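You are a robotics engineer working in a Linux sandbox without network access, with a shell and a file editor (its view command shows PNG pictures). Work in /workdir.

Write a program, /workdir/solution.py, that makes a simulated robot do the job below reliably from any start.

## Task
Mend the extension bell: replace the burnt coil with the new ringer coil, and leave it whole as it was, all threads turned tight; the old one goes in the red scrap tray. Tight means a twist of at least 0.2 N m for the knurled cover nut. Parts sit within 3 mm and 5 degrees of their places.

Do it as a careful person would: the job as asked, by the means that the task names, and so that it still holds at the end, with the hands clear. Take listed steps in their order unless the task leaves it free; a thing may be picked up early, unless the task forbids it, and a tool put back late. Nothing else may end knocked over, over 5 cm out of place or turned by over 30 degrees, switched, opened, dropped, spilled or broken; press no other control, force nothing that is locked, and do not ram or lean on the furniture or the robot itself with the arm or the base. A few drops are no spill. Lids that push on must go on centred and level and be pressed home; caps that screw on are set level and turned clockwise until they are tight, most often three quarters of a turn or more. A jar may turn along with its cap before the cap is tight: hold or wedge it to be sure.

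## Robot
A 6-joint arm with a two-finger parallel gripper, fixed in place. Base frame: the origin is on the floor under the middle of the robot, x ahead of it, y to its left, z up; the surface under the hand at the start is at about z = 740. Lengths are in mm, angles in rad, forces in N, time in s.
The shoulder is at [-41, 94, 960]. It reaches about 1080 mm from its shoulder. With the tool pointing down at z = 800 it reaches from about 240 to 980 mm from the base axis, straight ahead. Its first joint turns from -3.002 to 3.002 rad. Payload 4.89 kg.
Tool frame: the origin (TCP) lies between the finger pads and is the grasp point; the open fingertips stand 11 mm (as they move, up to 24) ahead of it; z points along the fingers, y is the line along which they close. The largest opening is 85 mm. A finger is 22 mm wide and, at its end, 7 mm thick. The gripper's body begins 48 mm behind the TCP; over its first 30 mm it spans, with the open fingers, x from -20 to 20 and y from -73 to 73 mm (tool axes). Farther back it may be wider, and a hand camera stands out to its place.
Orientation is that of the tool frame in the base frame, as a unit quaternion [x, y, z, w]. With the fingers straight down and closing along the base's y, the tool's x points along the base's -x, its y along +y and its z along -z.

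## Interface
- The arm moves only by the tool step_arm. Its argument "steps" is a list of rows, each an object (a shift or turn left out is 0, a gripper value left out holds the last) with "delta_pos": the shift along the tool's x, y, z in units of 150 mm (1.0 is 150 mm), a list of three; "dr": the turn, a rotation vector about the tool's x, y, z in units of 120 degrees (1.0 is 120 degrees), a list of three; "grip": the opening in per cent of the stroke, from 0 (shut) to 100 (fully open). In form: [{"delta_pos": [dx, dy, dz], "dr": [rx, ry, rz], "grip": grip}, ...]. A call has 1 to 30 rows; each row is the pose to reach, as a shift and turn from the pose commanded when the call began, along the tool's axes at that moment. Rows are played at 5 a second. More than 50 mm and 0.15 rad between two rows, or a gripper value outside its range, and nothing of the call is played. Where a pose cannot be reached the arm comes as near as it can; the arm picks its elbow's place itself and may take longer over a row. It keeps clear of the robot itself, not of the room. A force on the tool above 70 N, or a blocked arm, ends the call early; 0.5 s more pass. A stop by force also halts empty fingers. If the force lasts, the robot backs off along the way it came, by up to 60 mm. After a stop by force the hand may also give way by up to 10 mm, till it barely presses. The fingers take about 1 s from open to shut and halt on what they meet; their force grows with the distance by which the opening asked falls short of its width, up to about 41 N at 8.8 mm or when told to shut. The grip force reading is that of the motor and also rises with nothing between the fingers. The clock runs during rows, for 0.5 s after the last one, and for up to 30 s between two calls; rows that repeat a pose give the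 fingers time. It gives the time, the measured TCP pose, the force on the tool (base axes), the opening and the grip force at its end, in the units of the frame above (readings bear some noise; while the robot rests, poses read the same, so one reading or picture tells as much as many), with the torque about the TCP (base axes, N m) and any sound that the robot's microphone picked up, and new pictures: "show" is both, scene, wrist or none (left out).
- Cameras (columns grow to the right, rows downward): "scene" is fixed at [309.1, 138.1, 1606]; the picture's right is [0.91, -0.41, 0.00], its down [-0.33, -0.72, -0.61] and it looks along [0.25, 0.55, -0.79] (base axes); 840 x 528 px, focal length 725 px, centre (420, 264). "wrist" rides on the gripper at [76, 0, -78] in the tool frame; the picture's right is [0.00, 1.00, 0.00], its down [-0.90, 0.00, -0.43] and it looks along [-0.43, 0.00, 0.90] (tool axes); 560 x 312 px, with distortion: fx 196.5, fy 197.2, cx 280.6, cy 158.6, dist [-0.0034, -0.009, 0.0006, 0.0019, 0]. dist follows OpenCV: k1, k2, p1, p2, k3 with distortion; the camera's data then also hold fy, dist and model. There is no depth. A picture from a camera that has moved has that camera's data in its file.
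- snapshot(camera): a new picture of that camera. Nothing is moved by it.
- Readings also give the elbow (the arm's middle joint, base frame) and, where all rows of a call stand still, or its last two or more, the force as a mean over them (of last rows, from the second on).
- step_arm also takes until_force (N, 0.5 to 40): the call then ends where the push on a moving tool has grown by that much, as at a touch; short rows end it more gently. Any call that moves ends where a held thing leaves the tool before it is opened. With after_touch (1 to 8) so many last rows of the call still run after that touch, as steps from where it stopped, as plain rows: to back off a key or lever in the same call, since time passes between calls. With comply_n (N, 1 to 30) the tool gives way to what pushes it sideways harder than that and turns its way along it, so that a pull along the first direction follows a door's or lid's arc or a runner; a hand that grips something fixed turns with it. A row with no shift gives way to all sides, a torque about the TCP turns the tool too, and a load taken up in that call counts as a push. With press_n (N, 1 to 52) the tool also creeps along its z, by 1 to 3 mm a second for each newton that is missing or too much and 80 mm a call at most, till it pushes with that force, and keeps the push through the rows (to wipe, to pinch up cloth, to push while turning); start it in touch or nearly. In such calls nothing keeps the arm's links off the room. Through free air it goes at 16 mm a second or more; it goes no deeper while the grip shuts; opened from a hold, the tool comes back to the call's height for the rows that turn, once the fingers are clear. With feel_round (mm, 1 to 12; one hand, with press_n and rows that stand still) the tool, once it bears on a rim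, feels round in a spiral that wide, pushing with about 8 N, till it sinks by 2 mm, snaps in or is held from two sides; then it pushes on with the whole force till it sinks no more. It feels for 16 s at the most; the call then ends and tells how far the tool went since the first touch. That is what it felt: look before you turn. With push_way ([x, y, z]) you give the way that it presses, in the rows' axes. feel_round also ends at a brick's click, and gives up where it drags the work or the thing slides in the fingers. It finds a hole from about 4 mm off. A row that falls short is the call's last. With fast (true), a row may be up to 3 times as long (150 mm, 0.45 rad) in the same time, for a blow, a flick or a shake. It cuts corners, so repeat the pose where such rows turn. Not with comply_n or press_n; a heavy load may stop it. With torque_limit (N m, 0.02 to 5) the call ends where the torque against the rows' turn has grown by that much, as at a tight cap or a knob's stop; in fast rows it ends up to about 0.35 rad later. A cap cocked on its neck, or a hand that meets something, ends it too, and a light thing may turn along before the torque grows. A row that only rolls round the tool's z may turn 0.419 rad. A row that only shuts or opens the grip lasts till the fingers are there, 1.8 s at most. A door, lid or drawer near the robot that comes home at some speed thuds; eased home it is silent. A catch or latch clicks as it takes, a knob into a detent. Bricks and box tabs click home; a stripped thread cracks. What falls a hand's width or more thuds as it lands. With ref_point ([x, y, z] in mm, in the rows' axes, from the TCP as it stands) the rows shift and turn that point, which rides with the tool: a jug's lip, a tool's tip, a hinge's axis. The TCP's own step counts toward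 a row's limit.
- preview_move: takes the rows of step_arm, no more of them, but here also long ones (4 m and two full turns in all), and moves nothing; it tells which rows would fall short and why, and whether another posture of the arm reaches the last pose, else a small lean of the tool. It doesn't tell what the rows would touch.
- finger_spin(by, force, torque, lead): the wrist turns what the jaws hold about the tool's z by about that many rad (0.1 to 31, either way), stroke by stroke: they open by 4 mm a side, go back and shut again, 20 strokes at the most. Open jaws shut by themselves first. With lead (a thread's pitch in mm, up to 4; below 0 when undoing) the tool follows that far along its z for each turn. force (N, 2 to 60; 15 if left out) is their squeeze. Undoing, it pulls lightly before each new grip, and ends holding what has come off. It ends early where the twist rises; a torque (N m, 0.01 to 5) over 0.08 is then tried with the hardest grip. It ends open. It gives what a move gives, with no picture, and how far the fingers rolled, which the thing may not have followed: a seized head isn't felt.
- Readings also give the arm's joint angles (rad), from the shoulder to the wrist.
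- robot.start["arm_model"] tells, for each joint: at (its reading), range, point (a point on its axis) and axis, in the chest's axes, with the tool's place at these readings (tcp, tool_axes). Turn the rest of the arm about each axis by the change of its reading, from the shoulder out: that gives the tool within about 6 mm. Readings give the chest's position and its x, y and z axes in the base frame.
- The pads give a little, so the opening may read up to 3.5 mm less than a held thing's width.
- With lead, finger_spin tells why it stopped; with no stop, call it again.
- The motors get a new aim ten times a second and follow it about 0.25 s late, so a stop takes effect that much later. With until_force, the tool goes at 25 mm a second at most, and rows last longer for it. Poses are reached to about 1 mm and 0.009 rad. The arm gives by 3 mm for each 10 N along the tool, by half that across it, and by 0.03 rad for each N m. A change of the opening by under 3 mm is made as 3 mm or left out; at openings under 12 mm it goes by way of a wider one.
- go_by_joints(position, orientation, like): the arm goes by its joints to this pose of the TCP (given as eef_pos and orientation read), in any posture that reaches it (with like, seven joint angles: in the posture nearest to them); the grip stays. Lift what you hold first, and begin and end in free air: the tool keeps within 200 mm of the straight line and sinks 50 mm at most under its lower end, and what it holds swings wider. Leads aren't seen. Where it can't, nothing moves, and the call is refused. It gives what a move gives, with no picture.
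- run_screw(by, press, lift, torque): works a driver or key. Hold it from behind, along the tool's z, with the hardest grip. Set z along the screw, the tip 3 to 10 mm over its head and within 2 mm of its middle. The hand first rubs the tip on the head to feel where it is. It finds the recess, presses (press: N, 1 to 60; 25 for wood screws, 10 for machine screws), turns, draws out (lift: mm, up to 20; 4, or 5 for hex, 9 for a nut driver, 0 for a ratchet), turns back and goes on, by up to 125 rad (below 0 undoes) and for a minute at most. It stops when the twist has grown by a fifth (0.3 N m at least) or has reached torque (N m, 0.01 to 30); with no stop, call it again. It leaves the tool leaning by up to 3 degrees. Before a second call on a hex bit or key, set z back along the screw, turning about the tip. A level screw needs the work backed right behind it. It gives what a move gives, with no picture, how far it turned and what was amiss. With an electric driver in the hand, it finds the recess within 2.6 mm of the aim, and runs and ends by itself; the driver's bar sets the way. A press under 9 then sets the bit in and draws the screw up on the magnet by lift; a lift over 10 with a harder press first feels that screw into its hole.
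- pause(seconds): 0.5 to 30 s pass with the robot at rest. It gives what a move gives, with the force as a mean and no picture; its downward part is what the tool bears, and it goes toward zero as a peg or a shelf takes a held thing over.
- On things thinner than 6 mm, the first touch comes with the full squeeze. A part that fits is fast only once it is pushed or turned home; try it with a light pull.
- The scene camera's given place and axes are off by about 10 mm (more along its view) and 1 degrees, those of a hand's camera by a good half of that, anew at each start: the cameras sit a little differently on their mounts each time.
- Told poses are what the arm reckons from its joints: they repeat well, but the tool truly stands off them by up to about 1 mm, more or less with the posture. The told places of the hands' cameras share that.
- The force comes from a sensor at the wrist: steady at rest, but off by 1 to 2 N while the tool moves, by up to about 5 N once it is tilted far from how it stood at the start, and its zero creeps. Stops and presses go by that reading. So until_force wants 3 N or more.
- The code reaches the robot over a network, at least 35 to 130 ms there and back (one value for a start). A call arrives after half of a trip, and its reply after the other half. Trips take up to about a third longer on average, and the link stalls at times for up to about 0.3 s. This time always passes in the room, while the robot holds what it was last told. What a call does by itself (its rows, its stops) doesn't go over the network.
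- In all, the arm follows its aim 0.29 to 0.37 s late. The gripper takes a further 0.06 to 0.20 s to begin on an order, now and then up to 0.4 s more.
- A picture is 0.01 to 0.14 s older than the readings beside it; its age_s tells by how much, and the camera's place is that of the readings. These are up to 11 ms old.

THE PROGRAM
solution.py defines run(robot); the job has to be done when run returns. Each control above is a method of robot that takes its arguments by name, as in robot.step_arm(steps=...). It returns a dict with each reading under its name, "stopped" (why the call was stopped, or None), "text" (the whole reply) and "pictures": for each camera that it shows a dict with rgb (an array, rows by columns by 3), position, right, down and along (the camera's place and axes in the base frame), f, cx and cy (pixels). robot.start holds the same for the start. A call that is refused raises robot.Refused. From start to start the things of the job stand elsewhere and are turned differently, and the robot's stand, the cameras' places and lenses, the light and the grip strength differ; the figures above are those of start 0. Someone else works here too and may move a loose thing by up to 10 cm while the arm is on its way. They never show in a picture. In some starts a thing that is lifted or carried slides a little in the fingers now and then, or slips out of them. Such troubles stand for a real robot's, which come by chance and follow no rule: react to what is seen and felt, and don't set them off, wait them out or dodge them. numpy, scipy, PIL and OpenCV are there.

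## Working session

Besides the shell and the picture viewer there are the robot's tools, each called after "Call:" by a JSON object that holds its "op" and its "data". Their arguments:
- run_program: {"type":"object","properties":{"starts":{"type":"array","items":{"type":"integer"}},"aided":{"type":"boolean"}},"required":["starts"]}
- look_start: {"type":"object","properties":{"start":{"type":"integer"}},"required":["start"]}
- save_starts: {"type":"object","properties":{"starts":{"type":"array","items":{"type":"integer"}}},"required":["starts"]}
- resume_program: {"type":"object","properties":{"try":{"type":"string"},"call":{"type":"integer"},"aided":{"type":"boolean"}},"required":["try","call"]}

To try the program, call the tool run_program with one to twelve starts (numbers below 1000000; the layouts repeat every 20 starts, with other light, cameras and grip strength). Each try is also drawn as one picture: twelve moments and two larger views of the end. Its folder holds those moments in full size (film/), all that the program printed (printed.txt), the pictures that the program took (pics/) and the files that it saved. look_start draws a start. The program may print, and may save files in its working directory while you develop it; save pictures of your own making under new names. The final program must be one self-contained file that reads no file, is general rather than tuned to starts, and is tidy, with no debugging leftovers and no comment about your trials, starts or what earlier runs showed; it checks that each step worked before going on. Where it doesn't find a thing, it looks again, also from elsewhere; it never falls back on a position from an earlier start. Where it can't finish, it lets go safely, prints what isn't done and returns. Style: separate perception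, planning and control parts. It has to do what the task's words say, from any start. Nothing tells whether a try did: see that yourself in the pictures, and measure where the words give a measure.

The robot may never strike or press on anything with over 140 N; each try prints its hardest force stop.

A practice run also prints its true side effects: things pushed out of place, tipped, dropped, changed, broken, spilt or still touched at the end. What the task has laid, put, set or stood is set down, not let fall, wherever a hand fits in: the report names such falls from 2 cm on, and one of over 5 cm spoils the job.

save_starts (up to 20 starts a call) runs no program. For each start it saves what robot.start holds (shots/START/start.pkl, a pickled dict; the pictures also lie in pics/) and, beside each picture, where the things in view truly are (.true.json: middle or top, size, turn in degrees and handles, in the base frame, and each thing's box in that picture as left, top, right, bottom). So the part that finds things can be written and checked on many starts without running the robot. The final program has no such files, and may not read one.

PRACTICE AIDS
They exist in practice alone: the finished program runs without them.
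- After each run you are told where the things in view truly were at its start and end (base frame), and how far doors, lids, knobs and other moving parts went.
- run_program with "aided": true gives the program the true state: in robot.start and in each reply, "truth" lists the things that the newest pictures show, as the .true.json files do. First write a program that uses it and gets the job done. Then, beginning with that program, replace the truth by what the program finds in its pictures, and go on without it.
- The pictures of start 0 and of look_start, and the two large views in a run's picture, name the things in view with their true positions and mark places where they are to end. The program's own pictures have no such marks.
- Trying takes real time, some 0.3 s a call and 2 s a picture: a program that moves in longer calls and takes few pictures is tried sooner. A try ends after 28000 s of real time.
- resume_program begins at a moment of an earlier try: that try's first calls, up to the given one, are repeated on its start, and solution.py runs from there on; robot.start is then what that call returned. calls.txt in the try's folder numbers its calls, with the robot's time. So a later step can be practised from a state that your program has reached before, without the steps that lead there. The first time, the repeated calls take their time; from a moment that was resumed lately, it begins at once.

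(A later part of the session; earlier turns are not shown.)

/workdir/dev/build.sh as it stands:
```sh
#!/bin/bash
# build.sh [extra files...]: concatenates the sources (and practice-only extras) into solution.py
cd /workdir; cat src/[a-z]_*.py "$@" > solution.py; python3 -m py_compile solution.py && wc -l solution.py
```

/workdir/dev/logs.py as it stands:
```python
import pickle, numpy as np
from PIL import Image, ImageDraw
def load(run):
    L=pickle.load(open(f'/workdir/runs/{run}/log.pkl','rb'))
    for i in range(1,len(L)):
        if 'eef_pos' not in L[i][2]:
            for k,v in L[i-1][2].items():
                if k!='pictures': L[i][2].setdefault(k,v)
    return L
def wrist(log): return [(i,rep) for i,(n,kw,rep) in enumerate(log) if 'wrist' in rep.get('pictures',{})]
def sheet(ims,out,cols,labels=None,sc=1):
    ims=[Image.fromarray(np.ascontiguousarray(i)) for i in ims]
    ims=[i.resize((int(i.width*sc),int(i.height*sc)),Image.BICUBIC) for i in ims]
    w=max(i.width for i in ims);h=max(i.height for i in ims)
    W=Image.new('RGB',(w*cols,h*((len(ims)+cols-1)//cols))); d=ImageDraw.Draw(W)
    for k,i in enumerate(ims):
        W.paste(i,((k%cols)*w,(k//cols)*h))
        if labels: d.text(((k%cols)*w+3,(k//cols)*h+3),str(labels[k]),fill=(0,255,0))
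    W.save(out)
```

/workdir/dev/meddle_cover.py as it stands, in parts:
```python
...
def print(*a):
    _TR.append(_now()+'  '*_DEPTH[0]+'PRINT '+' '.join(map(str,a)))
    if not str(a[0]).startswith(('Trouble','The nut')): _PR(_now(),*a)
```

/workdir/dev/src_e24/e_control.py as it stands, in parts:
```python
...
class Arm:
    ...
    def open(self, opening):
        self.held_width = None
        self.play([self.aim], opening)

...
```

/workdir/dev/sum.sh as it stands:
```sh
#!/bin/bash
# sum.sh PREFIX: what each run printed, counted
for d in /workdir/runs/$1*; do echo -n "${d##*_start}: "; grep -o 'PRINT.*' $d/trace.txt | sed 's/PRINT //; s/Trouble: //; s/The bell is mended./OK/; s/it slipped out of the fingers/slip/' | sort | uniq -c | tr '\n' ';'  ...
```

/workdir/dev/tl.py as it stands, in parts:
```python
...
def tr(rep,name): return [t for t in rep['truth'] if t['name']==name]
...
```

Call:
{"op": "run_program", "data": {"starts": [803,806,808,811,814,819], "aided": true}}

```text
start 803: the program ran to its end; ended at 713 s after 368 calls; force stops 0; side effects: none; picture: runs/035_start803/film.png
truly, at the start (base frame, mm): bell base middle [730.0, 572.0, 777.0], turned -78.0 degrees; ringer coil middle [674.0, 712.0, 756.0], turned 126.0 degrees; coil cover middle [690.0, 563.0, 777.0], turned -78.0 degrees; knurled cover nut middle [690.0, 563.0, 810.0], turned -78.0 degrees; red scrap tray top [735.0, 285.0, 744.0], turned -93.0 degrees; case cover middle [685.0, 20.0, 778.0], turned -88.0 degrees; scrap tray middle [735.0, 285.0, 752.0], turned -93.0 degrees
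truly, at the end (base frame, mm): bell base middle [730.0, 572.0, 777.0], turned -78.0 degrees; coil cover middle [690.0, 564.0, 777.0], turned -78.0 degrees; knurled cover nut middle [690.0, 563.0, 810.0], turned -103.0 degrees; burnt coil middle [736.0, 285.0, 760.0], turned -78.0 degrees; red scrap tray top [735.0, 285.0, 744.0], turned -93.0 degrees; bell leaflet middle [965.0, 572.0, 873.0], turned -95.0 degrees; scrap tray middle [735.0, 285.0, 752.0], turned -93.0 degrees
c 367 t 708.1  The bell is mended.

start 806: the program ran to its end; ended at 809 s after 395 calls; force stops 0; side effects: none; picture: runs/035_start806/film.png
truly, at the start (base frame, mm): bell base middle [513.0, 484.0, 777.0], turned -133.0 degrees; ringer coil middle [412.0, 658.0, 756.0], turned 83.0 degrees; coil cover middle [483.0, 512.0, 777.0], turned -133.0 degrees; knurled cover nut middle [483.0, 512.0, 810.0], turned -133.0 degrees; red scrap tray top [635.0, 285.0, 744.0], turned -93.0 degrees; case cover middle [585.0, 20.0, 778.0], turned -88.0 degrees; scrap tray middle [635.0, 285.0, 752.0], turned -93.0 degrees
truly, at the end (base frame, mm): bell base middle [513.0, 484.0, 777.0], turned -133.0 degrees; coil cover middle [483.0, 512.0, 777.0], turned -133.0 degrees; knurled cover nut middle [483.0, 512.0, 810.0], turned 65.0 degrees; burnt coil middle [634.0, 286.0, 760.0], turned -126.0 degrees; red scrap tray top [635.0, 285.0, 744.0], turned -93.0 degrees; scrap tray middle [635.0, 285.0, 752.0], turned -93.0 degrees; bell leaflet middle [847.0, 452.0, 873.0], turned -92.0 degrees
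c 394 t 804.2  The bell is mended.

start 808: the program ran to its end; ended at 894 s after 441 calls; force stops 0; side effects: none; picture: runs/035_start808/film.png
truly, at the start (base frame, mm): bell base middle [423.0, -702.0, 777.0], turned -178.0 degrees; ringer coil middle [248.0, -598.0, 756.0], turned -92.0 degrees; coil cover middle [422.0, -661.0, 777.0], turned -178.0 degrees; knurled cover nut middle [422.0, -661.0, 810.0], turned -178.0 degrees; red scrap tray top [185.0, -685.0, 744.0], turned 177.0 degrees; case cover middle [-80.0, -635.0, 778.0], turned -178.0 degrees; scrap tray middle [185.0, -685.0, 752.0], turned 177.0 degrees
truly, at the end (base frame, mm): bell base middle [423.0, -701.0, 777.0], turned -178.0 degrees; coil cover middle [422.0, -661.0, 777.0], turned -178.0 degrees; knurled cover nut middle [422.0, -661.0, 810.0], turned 154.0 degrees; burnt coil middle [183.0, -684.0, 760.0], turned -180.0 degrees; red scrap tray top [185.0, -685.0, 744.0], turned 177.0 degrees; bell leaflet middle [377.0, -908.0, 873.0], turned 177.0 degrees; scrap tray middle [185.0, -685.0, 752.0], turned 177.0 degrees
c 440 t 889.0  The bell is mended.

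start 811: the program ran to its end; ended at 773 s after 373 calls; force stops 0; side effects: none; picture: runs/035_start811/film.png
truly, at the start (base frame, mm): bell base middle [401.0, -428.0, 777.0], turned -83.0 degrees; ringer coil middle [738.0, -400.0, 756.0], turned 80.0 degrees; coil cover middle [360.0, -434.0, 777.0], turned -83.0 degrees; knurled cover nut middle [360.0, -434.0, 810.0], turned -83.0 degrees; red scrap tray top [332.0, -707.0, 744.0], turned -138.0 degrees
truly, at the end (base frame, mm): bell base middle [401.0, -428.0, 777.0], turned -83.0 degrees; coil cover middle [360.0, -434.0, 777.0], turned -82.0 degrees; knurled cover nut middle [360.0, -434.0, 810.0], turned 73.0 degrees; burnt coil middle [331.0, -706.0, 760.0], turned -82.0 degrees; red scrap tray top [332.0, -707.0, 744.0], turned -138.0 degrees; scrap tray middle [332.0, -707.0, 752.0], turned -138.0 degrees; bell leaflet middle [583.0, -692.0, 873.0], turned -136.0 degrees
c 372 t 767.8  The bell is mended.

start 814: the program ran to its end; ended at 844 s after 414 calls; force stops 0; side effects: none; picture: runs/035_start814/film.png
truly, at the start (base frame, mm): bell base middle [521.0, 458.0, 777.0], turned -125.0 degrees; ringer coil middle [362.0, 663.0, 756.0], turned -30.0 degrees; coil cover middle [487.0, 482.0, 777.0], turned -125.0 degrees; knurled cover nut middle [487.0, 482.0, 810.0], turned -125.0 degrees; red scrap tray top [635.0, 235.0, 744.0], turned -93.0 degrees; scrap tray middle [635.0, 235.0, 752.0], turned -93.0 degrees; case cover middle [585.0, -30.0, 778.0], turned -88.0 degrees
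truly, at the end (base frame, mm): bell base middle [521.0, 458.0, 777.0], turned -125.0 degrees; coil cover middle [487.0, 482.0, 777.0], turned -125.0 degrees; knurled cover nut middle [487.0, 482.0, 810.0], turned -150.0 degrees; burnt coil middle [635.0, 236.0, 760.0], turned -133.0 degrees; red scrap tray top [635.0, 235.0, 744.0], turned -93.0 degrees; bell leaflet middle [806.0, 544.0, 873.0], turned -75.0 degrees; scrap tray middle [635.0, 235.0, 752.0], turned -93.0 degrees
c 413 t 839.3  The bell is mended.

start 819: the program ran to its end; ended at 723 s after 364 calls; force stops 0; side effects: none; picture: runs/035_start819/film.png
truly, at the start (base frame, mm): bell base middle [509.0, -279.0, 777.0], turned -38.0 degrees; ringer coil middle [615.0, -15.0, 756.0], turned -2.0 degrees; coil cover middle [484.0, -311.0, 777.0], turned -38.0 degrees; knurled cover nut middle [484.0, -311.0, 810.0], turned -38.0 degrees; red scrap tray top [785.0, -415.0, 744.0], turned -93.0 degrees; scrap tray middle [785.0, -415.0, 752.0], turned -93.0 degrees
truly, at the end (base frame, mm): bell base middle [509.0, -279.0, 777.0], turned -38.0 degrees; coil cover middle [484.0, -311.0, 777.0], turned -38.0 degrees; knurled cover nut middle [484.0, -311.0, 810.0], turned -92.0 degrees; burnt coil middle [785.0, -415.0, 760.0], turned -38.0 degrees; red scrap tray top [785.0, -415.0, 744.0], turned -93.0 degrees; scrap tray middle [785.0, -415.0, 752.0], turned -93.0 degrees
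c 363 t 718.0  The bell is mended.
```

```bash
cd /workdir/dev; ./sum.sh 035; for d in ../runs/035*; do echo -n "${d##*_start}: "; grep '_look_closely  coil cover' $d/trace.txt | sed -E 's/.*-> \(<[-0-9.]+ [-0-9.]+ ([0-9.]+) h[-0-9.]+ t([0-9]+)\.[0-9]>,([0-9.]+)\).*/z\1t\2:\3/' | tr '\n' ' '; echo; done
```

```text
803:  1 OK; 1 The nut is tight at 0.35 N m.; 2 slip.; refind 0
806:  1 OK; 1 The nut is tight at 0.41 N m.; 3 slip.; 1 the yoke bar has been moved.; refind 0
808:  1 OK; 1 The nut is tight at 0.37 N m.; 3 slip.; refind 0
811:  1 OK; 1 The nut is tight at 0.35 N m.; 3 slip.; 1 the fingers missed the coil cover.; refind 0
814:  1 OK; 1 The nut is tight at 0.43 N m.; 4 slip.; refind 0
819:  1 OK; 1 The nut is tight at 0.34 N m.; 3 slip.; refind 0
803: z773.4t93:0.79 z791.0t90:0.70 z764.5t0:0.81 z777.8t0:0.76 
806: z765.4t89:0.84 z791.0t90:0.71 z764.5t0:0.84 z777.6t0:0.77 
808: z797.8t75:0.42 z771.4t103:0.47 z783.3t94:0.48 z811.3t102:0.35 z833.1t88:0.35 z812.2t111:0.36 z764.5t180:0.79 z765.5t177:0.79 z791.0t90:0.70 z764.5t0:0.84 z764.5t0:0.84 
811: z773.4t9:0.86 z764.5t0:0.84 z786.1t101:0.65 z784.9t5:0.62 z787.5t165:0.59 z787.3t17:0.62 
814: z764.5t90:0.85 z791.0t90:0.71 z764.5t0:0.87 z764.5t0:0.83 z764.5t0:0.84 
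819: z764.5t90:0.78 z791.0t90:0.68 z764.5t0:0.81 z764.5t0:0.80 
```

```bash
cd /workdir/dev; export OMP_NUM_THREADS=1; grep -E 'hunt  coil|seek beige|PRINT|_drag|find_bell' ../runs/035_start808/trace.txt | sed -E 's/ t *[0-9.]+ +/ /' | cut -c1-120 | head -22; echo; grep -E 'hunt  coil|_look_closely  coil|PRINT|_drag|_grasp  coil|confirm  coil|grip  50' ../runs/035_start811/trace.txt | sed -E 's/ t *[0-9.]+ +/ /' | cut -c1-150 | tail -22; python - <<'EOF'
from tl import *
r='035_start808'; L=load(r); st=pickle.load(open(f'/workdir/runs/{r}/state.pkl','rb'))
s=next(s for s in st['seeks'] if s['name']=='coil cover'); print(s['centre'],[ (t['centre'],t['tilt']) for c in s['views'] for t in tr(L[c][2],'coil cover')])
sheet([L[c][2]['pictures']['wrist']['rgb'] for c in s['views']],'/workdir/pics/v.png',3,s['views'],0.8)
EOF
```

```text
c 181 PRINT Trouble: it slipped out of the fingers.
c 182 hunt  coil cover
c 188 seek beige102 (v184,v186,v188) -> (<438.7 -829.0 767.8 h38.8 t1.8>,0.49) [8.0s]
c 194 seek beige102 (v190,v192,v194) -> (<430.5 -820.6 797.8 h-87.1 t104.6>,0.42) [2.4s]
c 194 seek beige102 (v184,v186,v188) -> (<442.8 -823.1 796.4 h-75.2 t103.3>,0.50) [7.4s]
c 201 seek beige102 (v197,v199,v201) -> (<431.5 -828.6 771.4 h156.6 t13.5>,0.47) [2.2s]
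c 201 seek beige102 (v184,v186,v188) -> (<460.7 -829.9 801.3 h-59.9 t86.9>,0.50) [7.9s]
c 207 seek beige102 (v203,v205,v207) -> (<434.0 -830.1 783.3 h0.2 t11.7>,0.48) [2.1s]
c 213 seek beige102 (v209,v211,v213) -> (<448.3 -743.3 820.5 h70.8 t11.1>,0.45) [6.6s]
c 219 seek beige102 (v215,v217,v219) -> (<484.1 -799.4 811.3 h146.0 t102.7>,0.35) [2.1s]
c 219 seek beige102 (v209,v211,v213) -> (<465.4 -739.8 829.0 h51.9 t11.8>,0.44) [7.0s]
c 225 seek beige102 (v221,v223,v225) -> (<502.3 -785.6 833.1 h-100.1 t92.7>,0.35) [2.5s]
c 225 seek beige102 (v209,v211,v213) -> (<445.1 -769.7 818.3 h58.5 t18.1>,0.46) [7.8s]
c 231 seek beige102 (v227,v229,v231) -> (<424.4 -811.9 812.2 h-98.7 t77.3>,0.36) [2.9s]
c 237 seek beige102 (v233,v235,v237) -> (<366.9 -488.3 765.2 h15.6 t177.9>,0.81) [7.2s]
c 243 seek beige102 (v239,v241,v243) -> (<366.5 -488.3 765.0 h15.3 t179.7>,0.79) [2.9s]
c 253 PRINT Trouble: it slipped out of the fingers.
c 254 hunt  coil cover
c 260 seek beige102 (v256,v258,v260) -> (<402.4 -463.1 765.3 h33.3 t179.2>,0.85) [5.2s]
c 266 seek beige102 (v262,v264,v266) -> (<402.2 -462.7 765.5 h33.3 t92.6>,0.79) [2.7s]
c 280 hunt  coil cover
c 286 seek beige102 (v282,v284,v286) -> (<398.6 -447.1 790.9 h-131.1 t90.3>,0.77) [5.4s]

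c 149 grip  50.00 -> True
c 215 square_grasp  coil cover -> G(w50 o66 c0.00 <0.0 0.0 24.3 h180.0 t180.0> up[ 0.  0. -1.])
c 215 _grasp  coil cover G(w50 o66 c0.00 <0.0 0.0 24.3 h180.0 t180.0> up[ 0.  0. -1.])
c 216 confirm  coil cover -> <244.9 -533.0 764.5 h-54.8 t0.0>
c 220 grip  50.00 -> True
c 224 PRINT Trouble: it slipped out of the fingers.
c 225 hunt  coil cover
c 231 _look_closely  coil cover <358.8 -438.2 784.7 h94.6 t89.0> (v227,v229,v231) -> (<366.2 -435.4 786.1 h-87.1 t101.9>,0.65)
c 237 square_grasp  coil cover
c 237 _grasp  coil cover G(w49 o65 c0.87 <18.4 0.0 48.9 h180.0 t90.0> up[ 0.71 -0.   -0.71]) !! Trouble the fingers missed the coil cover
c 239 confirm  coil cover -> <365.6 -435.4 786.1 h-87.2 t101.9>
c 246 PRINT Trouble: the fingers missed the coil cover.
c 246 hunt  coil cover
c 252 _look_closely  coil cover <364.8 -435.8 800.1 h95.1 t66.0> (v248,v250,v252) -> (<355.7 -436.6 784.9 h-81.3 t5.7>,0.62)
c 258 _look_closely  coil cover <359.0 -438.5 779.9 h95.2 t90.9> (v248,v250,v252) -> (<361.3 -451.7 787.5 h-84.4 t165.9>,0.59)
c 264 _look_closely  coil cover <350.9 -435.7 793.0 h96.5 t21.1> (v248,v250,v252) -> (<367.1 -433.8 787.3 h-86.0 t17.5>,0.62)
c 270 square_grasp  coil cover -> G(w50 o66 c0.25 <0.0 -0.0 24.3 h-180.0 t180.0> up[ 0.  0. -1.])
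c 270 _grasp  coil cover G(w50 o66 c0.25 <0.0 -0.0 24.3 h-180.0 t180.0> up[ 0.  0. -1.])
c 271 confirm  coil cover -> <359.3 -439.5 784.9 h-83.2 t5.7>
c 275 grip  50.00 -> True
c 372 PRINT The nut is tight at 0.35 N m.
c 372 PRINT The bell is mended.
[ 421.44 -660.49  861.8 ] [([366.0, -489.0, 764.0], 180), ([366.0, -489.0, 764.0], 180), ([366.0, -489.0, 764.0], 180)]
```

View /workdir/pics/v.png

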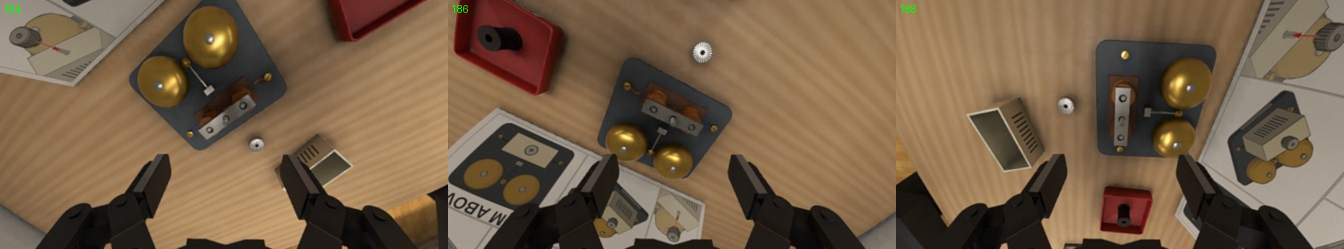

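```bash
cd /workdir; cp -r src dev/src_e25; dev/build.sh; cat dev/lint.py | head -30; python dev/lint.py; grep -n -i -E 'truth|pickle|open\(|_LOG|debug|trial|start [0-9]|earlier run' solution.py | cut -c1-140; md5sum solution.py
```

```text
2124 solution.py
import ast,re,collections
s=open('/workdir/solution.py').read(); t=ast.parse(s)
words=collections.Counter(re.findall(r'[A-Za-z_]\w*',s))
defs=set()
for n in ast.walk(t):
    if isinstance(n,(ast.FunctionDef,ast.ClassDef)): defs.add(n.name)
    if isinstance(n,ast.Name) and isinstance(n.ctx,ast.Store): defs.add(n.id)
    if isinstance(n,ast.Attribute) and isinstance(n.ctx,ast.Store): defs.add(n.attr)
    if isinstance(n,ast.alias): defs.add(n.asname or n.name)
print('once:',[d for d in defs if words[d]<2])
loads={n.attr for n in ast.walk(t) if isinstance(n,ast.Attribute) and isinstance(n.ctx,ast.Load)}
print('attrs never read:',{n.attr for n in ast.walk(t) if isinstance(n,ast.Attribute) and isinstance(n.ctx,ast.Store)}-loads)
for f in ast.walk(t):
    if isinstance(f,ast.FunctionDef):
        ld={n.id for n in ast.walk(f) if isinstance(n,ast.Name) and isinstance(n.ctx,ast.Load)}
        st={n.id for n in ast.walk(f) if isinstance(n,ast.Name) and isinstance(n.ctx,ast.Store)}|{a.arg for a in f.args.args}
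        u=st-ld-{'_','self'}
        if u: print(f.name,u)
print('long:',[i+1 for i,l in enumerate(s.split('\n')) if len(l)>120])
once: ['run']
attrs never read: set()
long: []
545:        x = solve(lambda trial: edge_errors(views, matches, moved(trial) @ back), x, reach)
561:        x = solve(lambda trial: edge_errors(views, matches, moved(trial) @ inverse(pose)), x, reach)
650:    """Improves the best seeds by random trials. mark(poses, gap) rates poses, more sharply for a
660:        trials = nudged(poses[:, None], changes @ np.kron(np.eye(2), axes.T))
661:        marks = in_batches(mark, trials.reshape(-1, 4, 4), gap).reshape(len(poses), -1)
663:        poses, marks = trials[order, marks.argmax(1)[order]], marks.max(1)[order]
723:    poses, scores = climb(lambda trials, _: pattern_score(pattern, trials, views), seeds,
742:    poses, _ = climb(lambda trials, gap: score(shape, trials, views, gap), seeds, 0.4 * wide, axes, 4, 5)
750:    poses, _ = climb(lambda trials, gap: score(shape, trials, views, gap), make_pose(likely + shape.size[2] / 2 * Z),
1471:    def open(self, opening):
1836:            arm.open(grasp.opening)
1850:        self.arm.open(self.hand.release_opening)
1977:        arm.open(self.hand.release_opening)
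2042:            self.arm.open(min(self.arm.opening + 10, self.hand.release_opening))  # they may have shut on a pin
c393da442ed18431abc9d35bf20d02b6  solution.py
```

Call:
{"op": "run_program", "data": {"starts": [900,901,902,903,904,905,906,907,908,909]}}

```text
start 900: the program ran to its end; ended at 620 s after 322 calls; force stops 0; side effects: none; picture: runs/036_start900/film.png
truly, at the start (base frame, mm): bell base middle [584.0, 681.0, 777.0], turned -130.0 degrees; ringer coil middle [405.0, 729.0, 756.0], turned 148.0 degrees; coil cover middle [552.0, 707.0, 777.0], turned -130.0 degrees; knurled cover nut middle [552.0, 707.0, 810.0], turned -130.0 degrees; red scrap tray top [635.0, 435.0, 744.0], turned -93.0 degrees; case cover middle [585.0, 170.0, 778.0], turned -88.0 degrees; distribution case middle [580.0, -85.0, 789.0], turned -90.0 degrees; scrap tray middle [635.0, 435.0, 752.0], turned -93.0 degrees; distribution point leaflet middle [876.0, -85.0, 873.0], turned -90.0 degrees
truly, at the end (base frame, mm): bell base middle [584.0, 681.0, 777.0], turned -129.0 degrees; coil cover middle [552.0, 707.0, 777.0], turned -130.0 degrees; knurled cover nut middle [552.0, 707.0, 810.0], turned 149.0 degrees; burnt coil middle [635.0, 434.0, 760.0], turned -120.0 degrees; red scrap tray top [635.0, 435.0, 744.0], turned -93.0 degrees; bell leaflet middle [863.0, 638.0, 873.0], turned -91.0 degrees; scrap tray middle [635.0, 435.0, 752.0], turned -93.0 degrees
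Trouble: it slipped out of the fingers.
Trouble: the yoke bar is not where it was.
Trouble: the yoke bar does not sit right.
The nut is tight at 0.39 N m.
The bell is mended.

start 901: the program ran to its end; ended at 508 s after 277 calls; force stops 0; side effects: none; picture: runs/036_start901/film.png
truly, at the start (base frame, mm): bell base middle [467.0, 508.0, 777.0], turned -125.0 degrees; ringer coil middle [727.0, 458.0, 756.0], turned 26.0 degrees; coil cover middle [434.0, 532.0, 777.0], turned -125.0 degrees; knurled cover nut middle [434.0, 532.0, 810.0], turned -125.0 degrees; red scrap tray top [685.0, 335.0, 744.0], turned -93.0 degrees; scrap tray middle [685.0, 335.0, 752.0], turned -93.0 degrees
truly, at the end (base frame, mm): bell base middle [467.0, 508.0, 777.0], turned -125.0 degrees; coil cover middle [434.0, 532.0, 777.0], turned -125.0 degrees; knurled cover nut middle [434.0, 532.0, 810.0], turned -153.0 degrees; burnt coil middle [685.0, 334.0, 760.0], turned -125.0 degrees; red scrap tray top [685.0, 335.0, 744.0], turned -93.0 degrees; scrap tray middle [685.0, 335.0, 752.0], turned -93.0 degrees
The nut is tight at 0.41 N m.
The bell is mended.

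start 902: the program ran to its end; ended at 503 s after 277 calls; force stops 0; side effects: none; picture: runs/036_start902/film.png
truly, at the start (base frame, mm): bell base middle [488.0, 512.0, 777.0], turned -89.0 degrees; ringer coil middle [504.0, 668.0, 756.0], turned 22.0 degrees; coil cover middle [447.0, 512.0, 777.0], turned -89.0 degrees; knurled cover nut middle [447.0, 512.0, 810.0], turned -89.0 degrees; red scrap tray top [635.0, 335.0, 744.0], turned -93.0 degrees; scrap tray middle [635.0, 335.0, 752.0], turned -93.0 degrees
truly, at the end (base frame, mm): bell base middle [488.0, 512.0, 777.0], turned -89.0 degrees; coil cover middle [447.0, 512.0, 777.0], turned -89.0 degrees; knurled cover nut middle [447.0, 511.0, 810.0], turned -99.0 degrees; burnt coil middle [637.0, 336.0, 760.0], turned -96.0 degrees; red scrap tray top [635.0, 335.0, 744.0], turned -93.0 degrees; scrap tray middle [635.0, 335.0, 752.0], turned -93.0 degrees; bell leaflet middle [830.0, 669.0, 873.0], turned -75.0 degrees
The nut is tight at 0.39 N m.
The bell is mended.

start 903: the program ran to its end; ended at 584 s after 320 calls; force stops 0; side effects: none; picture: runs/036_start903/film.png
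truly, at the start (base frame, mm): bell base middle [730.0, 572.0, 777.0], turned -78.0 degrees; ringer coil middle [674.0, 712.0, 756.0], turned 126.0 degrees; coil cover middle [690.0, 563.0, 777.0], turned -78.0 degrees; knurled cover nut middle [690.0, 563.0, 810.0], turned -78.0 degrees; red scrap tray top [735.0, 285.0, 744.0], turned -93.0 degrees
truly, at the end (base frame, mm): bell base middle [730.0, 572.0, 777.0], turned -78.0 degrees; coil cover middle [690.0, 563.0, 777.0], turned -78.0 degrees; knurled cover nut middle [690.0, 563.0, 810.0], turned -104.0 degrees; burnt coil middle [735.0, 284.0, 760.0], turned -78.0 degrees; red scrap tray top [735.0, 285.0, 744.0], turned -93.0 degrees; bell leaflet middle [965.0, 572.0, 873.0], turned -95.0 degrees; scrap tray middle [735.0, 285.0, 752.0], turned -93.0 degrees
Trouble: it slipped out of the fingers.
Trouble: it slipped out of the fingers.
The nut is tight at 0.38 N m.
The bell is mended.

start 904: the program ran to its end; ended at 531 s after 286 calls; force stops 0; side effects: none; picture: runs/036_start904/film.png
truly, at the start (base frame, mm): bell base middle [714.0, 485.0, 777.0], turned -75.0 degrees; ringer coil middle [652.0, 706.0, 756.0], turned 83.0 degrees; coil cover middle [675.0, 474.0, 777.0], turned -75.0 degrees; knurled cover nut middle [674.0, 474.0, 810.0], turned -75.0 degrees; red scrap tray top [735.0, 285.0, 744.0], turned -93.0 degrees; case cover middle [685.0, 20.0, 778.0], turned -88.0 degrees; distribution case middle [680.0, -235.0, 789.0], turned -90.0 degrees
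truly, at the end (base frame, mm): bell base middle [714.0, 485.0, 777.0], turned -75.0 degrees; coil cover middle [674.0, 474.0, 777.0], turned -75.0 degrees; knurled cover nut middle [674.0, 474.0, 810.0], turned -84.0 degrees; burnt coil middle [735.0, 284.0, 760.0], turned -75.0 degrees; red scrap tray top [735.0, 285.0, 744.0], turned -93.0 degrees; scrap tray middle [735.0, 285.0, 752.0], turned -93.0 degrees; bell leaflet middle [946.0, 486.0, 873.0], turned -91.0 degrees
The nut is tight at 0.42 N m.
The bell is mended.

start 905: the program ran to its end; ended at 506 s after 273 calls; force stops 0; side effects: none; picture: runs/036_start905/film.png
truly, at the start (base frame, mm): bell base middle [657.0, 482.0, 777.0], turned -122.0 degrees; ringer coil middle [656.0, 662.0, 756.0], turned 29.0 degrees; coil cover middle [622.0, 503.0, 777.0], turned -122.0 degrees; knurled cover nut middle [622.0, 503.0, 810.0], turned -122.0 degrees; red scrap tray top [685.0, 235.0, 744.0], turned -93.0 degrees; case cover middle [635.0, -30.0, 778.0], turned -88.0 degrees; distribution case middle [630.0, -285.0, 789.0], turned -90.0 degrees
truly, at the end (base frame, mm): bell base middle [657.0, 482.0, 777.0], turned -122.0 degrees; coil cover middle [622.0, 504.0, 777.0], turned -122.0 degrees; knurled cover nut middle [622.0, 503.0, 810.0], turned -157.0 degrees; burnt coil middle [685.0, 236.0, 760.0], turned -123.0 degrees; red scrap tray top [685.0, 235.0, 744.0], turned -93.0 degrees; bell leaflet middle [905.0, 507.0, 873.0], turned -88.0 degrees; scrap tray middle [685.0, 235.0, 752.0], turned -93.0 degrees
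The nut is tight at 0.41 N m.
The bell is mended.

start 906: the program ran to its end; ended at 548 s after 287 calls; force stops 0; side effects: none; picture: runs/036_start906/film.png
truly, at the start (base frame, mm): bell base middle [513.0, 484.0, 777.0], turned -133.0 degrees; ringer coil middle [412.0, 658.0, 756.0], turned 83.0 degrees; coil cover middle [483.0, 512.0, 777.0], turned -133.0 degrees; knurled cover nut middle [483.0, 512.0, 810.0], turned -133.0 degrees; red scrap tray top [635.0, 285.0, 744.0], turned -93.0 degrees; case cover middle [585.0, 20.0, 778.0], turned -88.0 degrees; distribution case middle [580.0, -235.0, 789.0], turned -90.0 degrees; scrap tray middle [635.0, 285.0, 752.0], turned -93.0 degrees; distribution point leaflet middle [876.0, -235.0, 873.0], turned -90.0 degrees
truly, at the end (base frame, mm): bell base middle [513.0, 484.0, 777.0], turned -133.0 degrees; coil cover middle [483.0, 512.0, 777.0], turned -133.0 degrees; knurled cover nut middle [483.0, 512.0, 810.0], turned 123.0 degrees; burnt coil middle [635.0, 285.0, 760.0], turned -133.0 degrees; red scrap tray top [635.0, 285.0, 744.0], turned -93.0 degrees; scrap tray middle [635.0, 285.0, 752.0], turned -93.0 degrees; bell leaflet middle [847.0, 452.0, 873.0], turned -92.0 degrees
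Trouble: the cover nut is not where it was.
The nut is tight at 0.42 N m.
The bell is mended.

start 907: the program ran to its end; ended at 518 s after 278 calls; force stops 0; side effects: none; picture: runs/036_start907/film.png
truly, at the start (base frame, mm): bell base middle [456.0, 727.0, 777.0], turned -86.0 degrees; ringer coil middle [575.0, 641.0, 756.0], turned -93.0 degrees; coil cover middle [415.0, 724.0, 777.0], turned -86.0 degrees; knurled cover nut middle [415.0, 724.0, 810.0], turned -86.0 degrees; red scrap tray top [635.0, 435.0, 744.0], turned -93.0 degrees
truly, at the end (base frame, mm): bell base middle [456.0, 727.0, 777.0], turned -86.0 degrees; coil cover middle [415.0, 725.0, 777.0], turned -86.0 degrees; knurled cover nut middle [415.0, 724.0, 810.0], turned -112.0 degrees; burnt coil middle [636.0, 433.0, 760.0], turned -87.0 degrees; red scrap tray top [635.0, 435.0, 744.0], turned -93.0 degrees; bell leaflet middle [767.0, 745.0, 873.0], turned -80.0 degrees; scrap tray middle [635.0, 435.0, 752.0], turned -93.0 degrees
The nut is tight at 0.40 N m.
The bell is mended.

start 908: the program ran to its end; ended at 516 s after 273 calls; force stops 0; side effects: none; picture: runs/036_start908/film.png
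truly, at the start (base frame, mm): bell base middle [423.0, -702.0, 777.0], turned -178.0 degrees; ringer coil middle [248.0, -598.0, 756.0], turned -92.0 degrees; coil cover middle [422.0, -661.0, 777.0], turned -178.0 degrees; knurled cover nut middle [422.0, -661.0, 810.0], turned -178.0 degrees; red scrap tray top [185.0, -685.0, 744.0], turned 177.0 degrees; case cover middle [-80.0, -635.0, 778.0], turned -178.0 degrees; scrap tray middle [185.0, -685.0, 752.0], turned 177.0 degrees
truly, at the end (base frame, mm): bell base middle [423.0, -702.0, 777.0], turned -178.0 degrees; coil cover middle [422.0, -661.0, 777.0], turned -178.0 degrees; knurled cover nut middle [422.0, -661.0, 810.0], turned 154.0 degrees; burnt coil middle [181.0, -685.0, 760.0], turned -178.0 degrees; red scrap tray top [185.0, -685.0, 744.0], turned 177.0 degrees; bell leaflet middle [377.0, -908.0, 873.0], turned 177.0 degrees; scrap tray middle [185.0, -685.0, 752.0], turned 177.0 degrees
The nut is tight at 0.40 N m.
The bell is mended.

start 909: the program ran to its end; ended at 493 s after 276 calls; force stops 0; side effects: none; picture: runs/036_start909/film.png
truly, at the start (base frame, mm): bell base middle [586.0, 609.0, 777.0], turned -113.0 degrees; ringer coil middle [572.0, 460.0, 756.0], turned -11.0 degrees; coil cover middle [548.0, 625.0, 777.0], turned -113.0 degrees; knurled cover nut middle [548.0, 625.0, 810.0], turned -113.0 degrees; red scrap tray top [635.0, 335.0, 744.0], turned -93.0 degrees; scrap tray middle [635.0, 335.0, 752.0], turned -93.0 degrees
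truly, at the end (base frame, mm): bell base middle [586.0, 609.0, 777.0], turned -113.0 degrees; coil cover middle [548.0, 625.0, 777.0], turned -113.0 degrees; knurled cover nut middle [548.0, 625.0, 810.0], turned -138.0 degrees; burnt coil middle [636.0, 335.0, 760.0], turned -113.0 degrees; red scrap tray top [635.0, 335.0, 744.0], turned -93.0 degrees; bell leaflet middle [865.0, 545.0, 873.0], turned -96.0 degrees; scrap tray middle [635.0, 335.0, 752.0], turned -93.0 degrees
The nut is tight at 0.45 N m.
The bell is mended.
```

```bash
cd /workdir; md5sum solution.py; cat src/[a-z]_*.py | md5sum; ls runs | tail -11; ls runs/036_start900 runs/036_start900/pics | head -20
```

```text
c393da442ed18431abc9d35bf20d02b6  solution.py
c393da442ed18431abc9d35bf20d02b6  -
035_start819
036_start900
036_start901
036_start902
036_start903
036_start904
036_start905
036_start906
036_start907
036_start908
036_start909
runs/036_start900:
calls.txt
film
film.png
pics
printed.txt
solution.py

runs/036_start900/pics:
000_scene.json
000_scene.png
000_wrist.json
000_wrist.png
001_scene.json
001_scene.png
002_wrist.json
002_wrist.png
005_wrist.json
005_wrist.png
007_wrist.json
```

Call:
{"op": "run_program", "data": {"starts": [910,911,912,913,914,915,916,917,918,919]}}

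```text
start 910: the program ran to its end; ended at 522 s after 287 calls; force stops 0; side effects: none; picture: runs/037_start910/film.png
truly, at the start (base frame, mm): bell base middle [669.0, 525.0, 777.0], turned -106.0 degrees; ringer coil middle [704.0, 704.0, 756.0], turned -13.0 degrees; coil cover middle [630.0, 537.0, 777.0], turned -106.0 degrees; knurled cover nut middle [630.0, 537.0, 810.0], turned -106.0 degrees; red scrap tray top [735.0, 285.0, 744.0], turned -93.0 degrees
truly, at the end (base frame, mm): bell base middle [669.0, 525.0, 777.0], turned -106.0 degrees; coil cover middle [630.0, 537.0, 777.0], turned -106.0 degrees; knurled cover nut middle [630.0, 536.0, 810.0], turned -132.0 degrees; burnt coil middle [734.0, 284.0, 760.0], turned -107.0 degrees; red scrap tray top [735.0, 285.0, 744.0], turned -93.0 degrees; bell leaflet middle [908.0, 595.0, 873.0], turned -84.0 degrees; scrap tray middle [735.0, 285.0, 752.0], turned -93.0 degrees
The nut is tight at 0.35 N m.
The bell is mended.

start 911: the program ran to its end; ended at 494 s after 274 calls; force stops 0; side effects: none; picture: runs/037_start911/film.png
truly, at the start (base frame, mm): bell base middle [401.0, -428.0, 777.0], turned -83.0 degrees; ringer coil middle [738.0, -400.0, 756.0], turned 80.0 degrees; coil cover middle [360.0, -434.0, 777.0], turned -83.0 degrees; knurled cover nut middle [360.0, -434.0, 810.0], turned -83.0 degrees; red scrap tray top [332.0, -707.0, 744.0], turned -138.0 degrees; case cover middle [109.0, -859.0, 778.0], turned -133.0 degrees; scrap tray middle [332.0, -707.0, 752.0], turned -138.0 degrees
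truly, at the end (base frame, mm): bell base middle [401.0, -428.0, 777.0], turned -83.0 degrees; coil cover middle [361.0, -434.0, 777.0], turned -83.0 degrees; knurled cover nut middle [360.0, -433.0, 810.0], turned 71.0 degrees; burnt coil middle [330.0, -705.0, 760.0], turned -79.0 degrees; scrap tray middle [332.0, -707.0, 752.0], turned -138.0 degrees; bell leaflet middle [583.0, -692.0, 873.0], turned -136.0 degrees
The nut is tight at 0.34 N m.
The bell is mended.

start 912: the program ran to its end; ended at 479 s after 279 calls; force stops 0; side effects: none; picture: runs/037_start912/film.png
truly, at the start (base frame, mm): bell base middle [446.0, 492.0, 777.0], turned -51.0 degrees; ringer coil middle [675.0, 474.0, 756.0], turned 72.0 degrees; coil cover middle [414.0, 467.0, 777.0], turned -51.0 degrees; knurled cover nut middle [414.0, 467.0, 810.0], turned -51.0 degrees; red scrap tray top [635.0, 235.0, 744.0], turned -93.0 degrees
truly, at the end (base frame, mm): bell base middle [446.0, 492.0, 777.0], turned -51.0 degrees; coil cover middle [414.0, 467.0, 777.0], turned -51.0 degrees; knurled cover nut middle [414.0, 466.0, 810.0], turned -80.0 degrees; burnt coil middle [635.0, 232.0, 760.0], turned -51.0 degrees; red scrap tray top [635.0, 235.0, 744.0], turned -93.0 degrees; scrap tray middle [635.0, 235.0, 752.0], turned -93.0 degrees
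The nut is tight at 0.47 N m.
The bell is mended.

start 913: the program ran to its end; ended at 543 s after 289 calls; force stops 0; side effects: none; picture: runs/037_start913/film.png
truly, at the start (base frame, mm): bell base middle [567.0, 620.0, 777.0], turned -44.0 degrees; ringer coil middle [570.0, 812.0, 756.0], turned -107.0 degrees; coil cover middle [538.0, 591.0, 777.0], turned -44.0 degrees; knurled cover nut middle [538.0, 591.0, 810.0], turned -44.0 degrees; red scrap tray top [735.0, 335.0, 744.0], turned -93.0 degrees
truly, at the end (base frame, mm): bell base middle [567.0, 620.0, 777.0], turned -44.0 degrees; coil cover middle [538.0, 592.0, 777.0], turned -44.0 degrees; knurled cover nut middle [538.0, 591.0, 810.0], turned 139.0 degrees; burnt coil middle [733.0, 335.0, 760.0], turned -43.0 degrees; red scrap tray top [735.0, 335.0, 744.0], turned -93.0 degrees; scrap tray middle [735.0, 335.0, 752.0], turned -93.0 degrees; bell leaflet middle [926.0, 527.0, 873.0], turned -92.0 degrees
The nut is tight at 0.35 N m.
The bell is mended.

start 914: the program ran to its end; ended at 548 s after 295 calls; force stops 0; side effects: none; picture: runs/037_start914/film.png
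truly, at the start (base frame, mm): bell base middle [521.0, 458.0, 777.0], turned -125.0 degrees; ringer coil middle [362.0, 663.0, 756.0], turned -30.0 degrees; coil cover middle [487.0, 482.0, 777.0], turned -125.0 degrees; knurled cover nut middle [487.0, 482.0, 810.0], turned -125.0 degrees; red scrap tray top [635.0, 235.0, 744.0], turned -93.0 degrees; case cover middle [585.0, -30.0, 778.0], turned -88.0 degrees; scrap tray middle [635.0, 235.0, 752.0], turned -93.0 degrees; distribution case middle [580.0, -285.0, 789.0], turned -90.0 degrees
truly, at the end (base frame, mm): bell base middle [521.0, 458.0, 777.0], turned -125.0 degrees; coil cover middle [486.0, 481.0, 777.0], turned -125.0 degrees; knurled cover nut middle [487.0, 482.0, 810.0], turned -152.0 degrees; burnt coil middle [636.0, 235.0, 760.0], turned -125.0 degrees; red scrap tray top [635.0, 235.0, 744.0], turned -93.0 degrees; bell leaflet middle [806.0, 544.0, 873.0], turned -75.0 degrees; scrap tray middle [635.0, 235.0, 752.0], turned -93.0 degrees
Trouble: it slipped out of the fingers.
The nut is tight at 0.39 N m.
The bell is mended.

start 915: the program ran to its end; ended at 525 s after 299 calls; force stops 0; side effects: none; picture: runs/037_start915/film.png
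truly, at the start (base frame, mm): bell base middle [508.0, 223.0, 777.0], turned -86.0 degrees; ringer coil middle [491.0, 495.0, 756.0], turned 146.0 degrees; coil cover middle [467.0, 220.0, 777.0], turned -86.0 degrees; knurled cover nut middle [467.0, 220.0, 810.0], turned -86.0 degrees; red scrap tray top [735.0, 135.0, 744.0], turned -93.0 degrees; case cover middle [685.0, -130.0, 778.0], turned -88.0 degrees; scrap tray middle [735.0, 135.0, 752.0], turned -93.0 degrees
truly, at the end (base frame, mm): bell base middle [507.0, 222.0, 777.0], turned -86.0 degrees; coil cover middle [466.0, 220.0, 777.0], turned -86.0 degrees; knurled cover nut middle [467.0, 220.0, 810.0], turned -127.0 degrees; burnt coil middle [734.0, 133.0, 760.0], turned -93.0 degrees; red scrap tray top [735.0, 135.0, 744.0], turned -93.0 degrees; scrap tray middle [735.0, 135.0, 752.0], turned -93.0 degrees
Trouble: it slipped out of the fingers.
The nut is tight at 0.36 N m.
The bell is mended.

start 916: the program ran to its end; ended at 527 s after 284 calls; force stops 0; side effects: none; picture: runs/037_start916/film.png
truly, at the start (base frame, mm): bell base middle [567.0, 500.0, 777.0], turned -130.0 degrees; ringer coil middle [669.0, 704.0, 756.0], turned -23.0 degrees; coil cover middle [535.0, 526.0, 777.0], turned -130.0 degrees; knurled cover nut middle [535.0, 526.0, 810.0], turned -130.0 degrees; red scrap tray top [635.0, 285.0, 744.0], turned -93.0 degrees
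truly, at the end (base frame, mm): bell base middle [567.0, 500.0, 777.0], turned -130.0 degrees; coil cover middle [535.0, 526.0, 777.0], turned -130.0 degrees; knurled cover nut middle [535.0, 526.0, 810.0], turned -156.0 degrees; burnt coil middle [635.0, 283.0, 760.0], turned -130.0 degrees; red scrap tray top [635.0, 285.0, 744.0], turned -93.0 degrees; scrap tray middle [635.0, 285.0, 752.0], turned -93.0 degrees; bell leaflet middle [848.0, 613.0, 873.0], turned -82.0 degrees
The nut is tight at 0.37 N m.
The bell is mended.

start 917: the program ran to its end; ended at 541 s after 297 calls; force stops 0; side effects: none; picture: runs/037_start917/film.png
truly, at the start (base frame, mm): bell base middle [420.0, 705.0, 777.0], turned -81.0 degrees; ringer coil middle [555.0, 622.0, 756.0], turned 39.0 degrees; coil cover middle [379.0, 699.0, 777.0], turned -81.0 degrees; knurled cover nut middle [379.0, 699.0, 810.0], turned -81.0 degrees; red scrap tray top [635.0, 435.0, 744.0], turned -93.0 degrees
truly, at the end (base frame, mm): bell base middle [420.0, 705.0, 777.0], turned -81.0 degrees; coil cover middle [380.0, 698.0, 777.0], turned -81.0 degrees; knurled cover nut middle [379.0, 698.0, 810.0], turned -105.0 degrees; burnt coil middle [635.0, 433.0, 760.0], turned -81.0 degrees; red scrap tray top [635.0, 435.0, 744.0], turned -93.0 degrees; scrap tray middle [635.0, 435.0, 752.0], turned -93.0 degrees
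Trouble: it slipped out of the fingers.
The nut is tight at 0.37 N m.
The bell is mended.

start 918: the program ran to its end; ended at 580 s after 321 calls; force stops 0; side effects: none; picture: runs/037_start918/film.png
truly, at the start (base frame, mm): bell base middle [630.0, -29.0, 777.0], turned -48.0 degrees; ringer coil middle [641.0, 202.0, 756.0], turned -1.0 degrees; coil cover middle [600.0, -57.0, 777.0], turned -48.0 degrees; knurled cover nut middle [600.0, -57.0, 810.0], turned -48.0 degrees; red scrap tray top [685.0, -315.0, 744.0], turned -93.0 degrees
truly, at the end (base frame, mm): bell base middle [630.0, -29.0, 777.0], turned -48.0 degrees; coil cover middle [599.0, -56.0, 777.0], turned -48.0 degrees; knurled cover nut middle [600.0, -56.0, 810.0], turned 118.0 degrees; burnt coil middle [684.0, -316.0, 760.0], turned -48.0 degrees; red scrap tray top [685.0, -315.0, 744.0], turned -93.0 degrees; bell leaflet middle [879.0, 39.0, 873.0], turned -93.0 degrees; scrap tray middle [685.0, -315.0, 752.0], turned -93.0 degrees
Trouble: it slipped out of the fingers.
Trouble: it slipped out of the fingers.
The nut is tight at 0.37 N m.
The bell is mended.

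start 919: the program ran to its end; ended at 526 s after 291 calls; force stops 0; side effects: none; picture: runs/037_start919/film.png
truly, at the start (base frame, mm): bell base middle [509.0, -278.0, 777.0], turned -38.0 degrees; ringer coil middle [615.0, -15.0, 756.0], turned -2.0 degrees; coil cover middle [484.0, -311.0, 777.0], turned -38.0 degrees; knurled cover nut middle [484.0, -311.0, 810.0], turned -38.0 degrees; red scrap tray top [785.0, -415.0, 744.0], turned -93.0 degrees
truly, at the end (base frame, mm): bell base middle [509.0, -278.0, 777.0], turned -38.0 degrees; coil cover middle [484.0, -311.0, 777.0], turned -39.0 degrees; knurled cover nut middle [484.0, -311.0, 810.0], turned -103.0 degrees; burnt coil middle [786.0, -416.0, 760.0], turned -38.0 degrees; red scrap tray top [785.0, -415.0, 744.0], turned -93.0 degrees; scrap tray middle [785.0, -415.0, 752.0], turned -93.0 degrees
Trouble: the new coil is not where it was.
The nut is tight at 0.34 N m.
The bell is mended.
```

```bash
cd /workdir/dev; cat > u6.py <<'EOF'
import glob,json,numpy as np,cv2
from PIL import Image
from logs import sheet
stud={900:(552,707),901:(434,532),902:(447,512),903:(690,563),904:(674,474),905:(622,503),906:(483,512),907:(415,724),908:(422,-661),909:(548,625),
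910:(630,537),911:(360,-434),912:(414,467),913:(538,591),914:(487,482),915:(467,220),916:(535,526),917:(379,699),918:(600,-57),919:(484,-311)}
ims=[];lab=[]
for s,xy in stud.items():
    d=glob.glob(f'/workdir/runs/03[67]_start{s}')[0]; pick=None
    for f in sorted(glob.glob(d+'/pics/*_wrist.png')):
        j=json.load(open(f[:-3]+'json')); v=np.array([*xy,778])-j['position']; z=v@j['along']
        if not 60<z<230: continue
        u,w=j['cx']+j['f']*(v@j['right'])/z, j['cy']+j['f']*(v@j['down'])/z
        if not(220<u<340 and 60<w<250): continue
        im=np.array(Image.open(f).convert('RGB')); h=int(58*j['f']/z)
        c=cv2.resize(cv2.getRectSubPix(im,(2*h,2*h),(u,w)),(250,250),interpolation=cv2.INTER_CUBIC)
        l=np.log(c[50:200,20:230].astype(float)+4)
        if ((l[...,0]-l[...,1]>0.5)&(l[...,2]-l[...,1]<-0.3)).mean()>0.03: pick=(c,f)
    ims.append((pick[0]*1.3).clip(0,255).astype(np.uint8)); lab.append(f"{s} {pick[1].split('/')[-1][:3]}")
sheet(ims,'/workdir/pics/final_inside.png',5,lab)
EOF
python u6.py; cd /workdir; cat runs/03[67]*/printed.txt | sed -E 's/at 0\.[0-9]+/at x/' | sort | uniq -c; grep -l slipped runs/03[67]*/printed.txt | wc -l; grep -h -o '0\.[0-9]* N m' runs/03[67]*/printed.txt | sort | sed -n '1p;$p'; md5sum solution.py runs/036_start900/solution.py runs/037_start919/solution.py
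```

```text
     20 The bell is mended.
     20 The nut is tight at x N m.
      8 Trouble: it slipped out of the fingers.
      1 Trouble: the cover nut is not where it was.
      1 Trouble: the new coil is not where it was.
      1 Trouble: the yoke bar does not sit right.
      1 Trouble: the yoke bar is not where it was.
6
0.34 N m
0.47 N m
c393da442ed18431abc9d35bf20d02b6  solution.py
c393da442ed18431abc9d35bf20d02b6  runs/036_start900/solution.py
c393da442ed18431abc9d35bf20d02b6  runs/037_start919/solution.py
```

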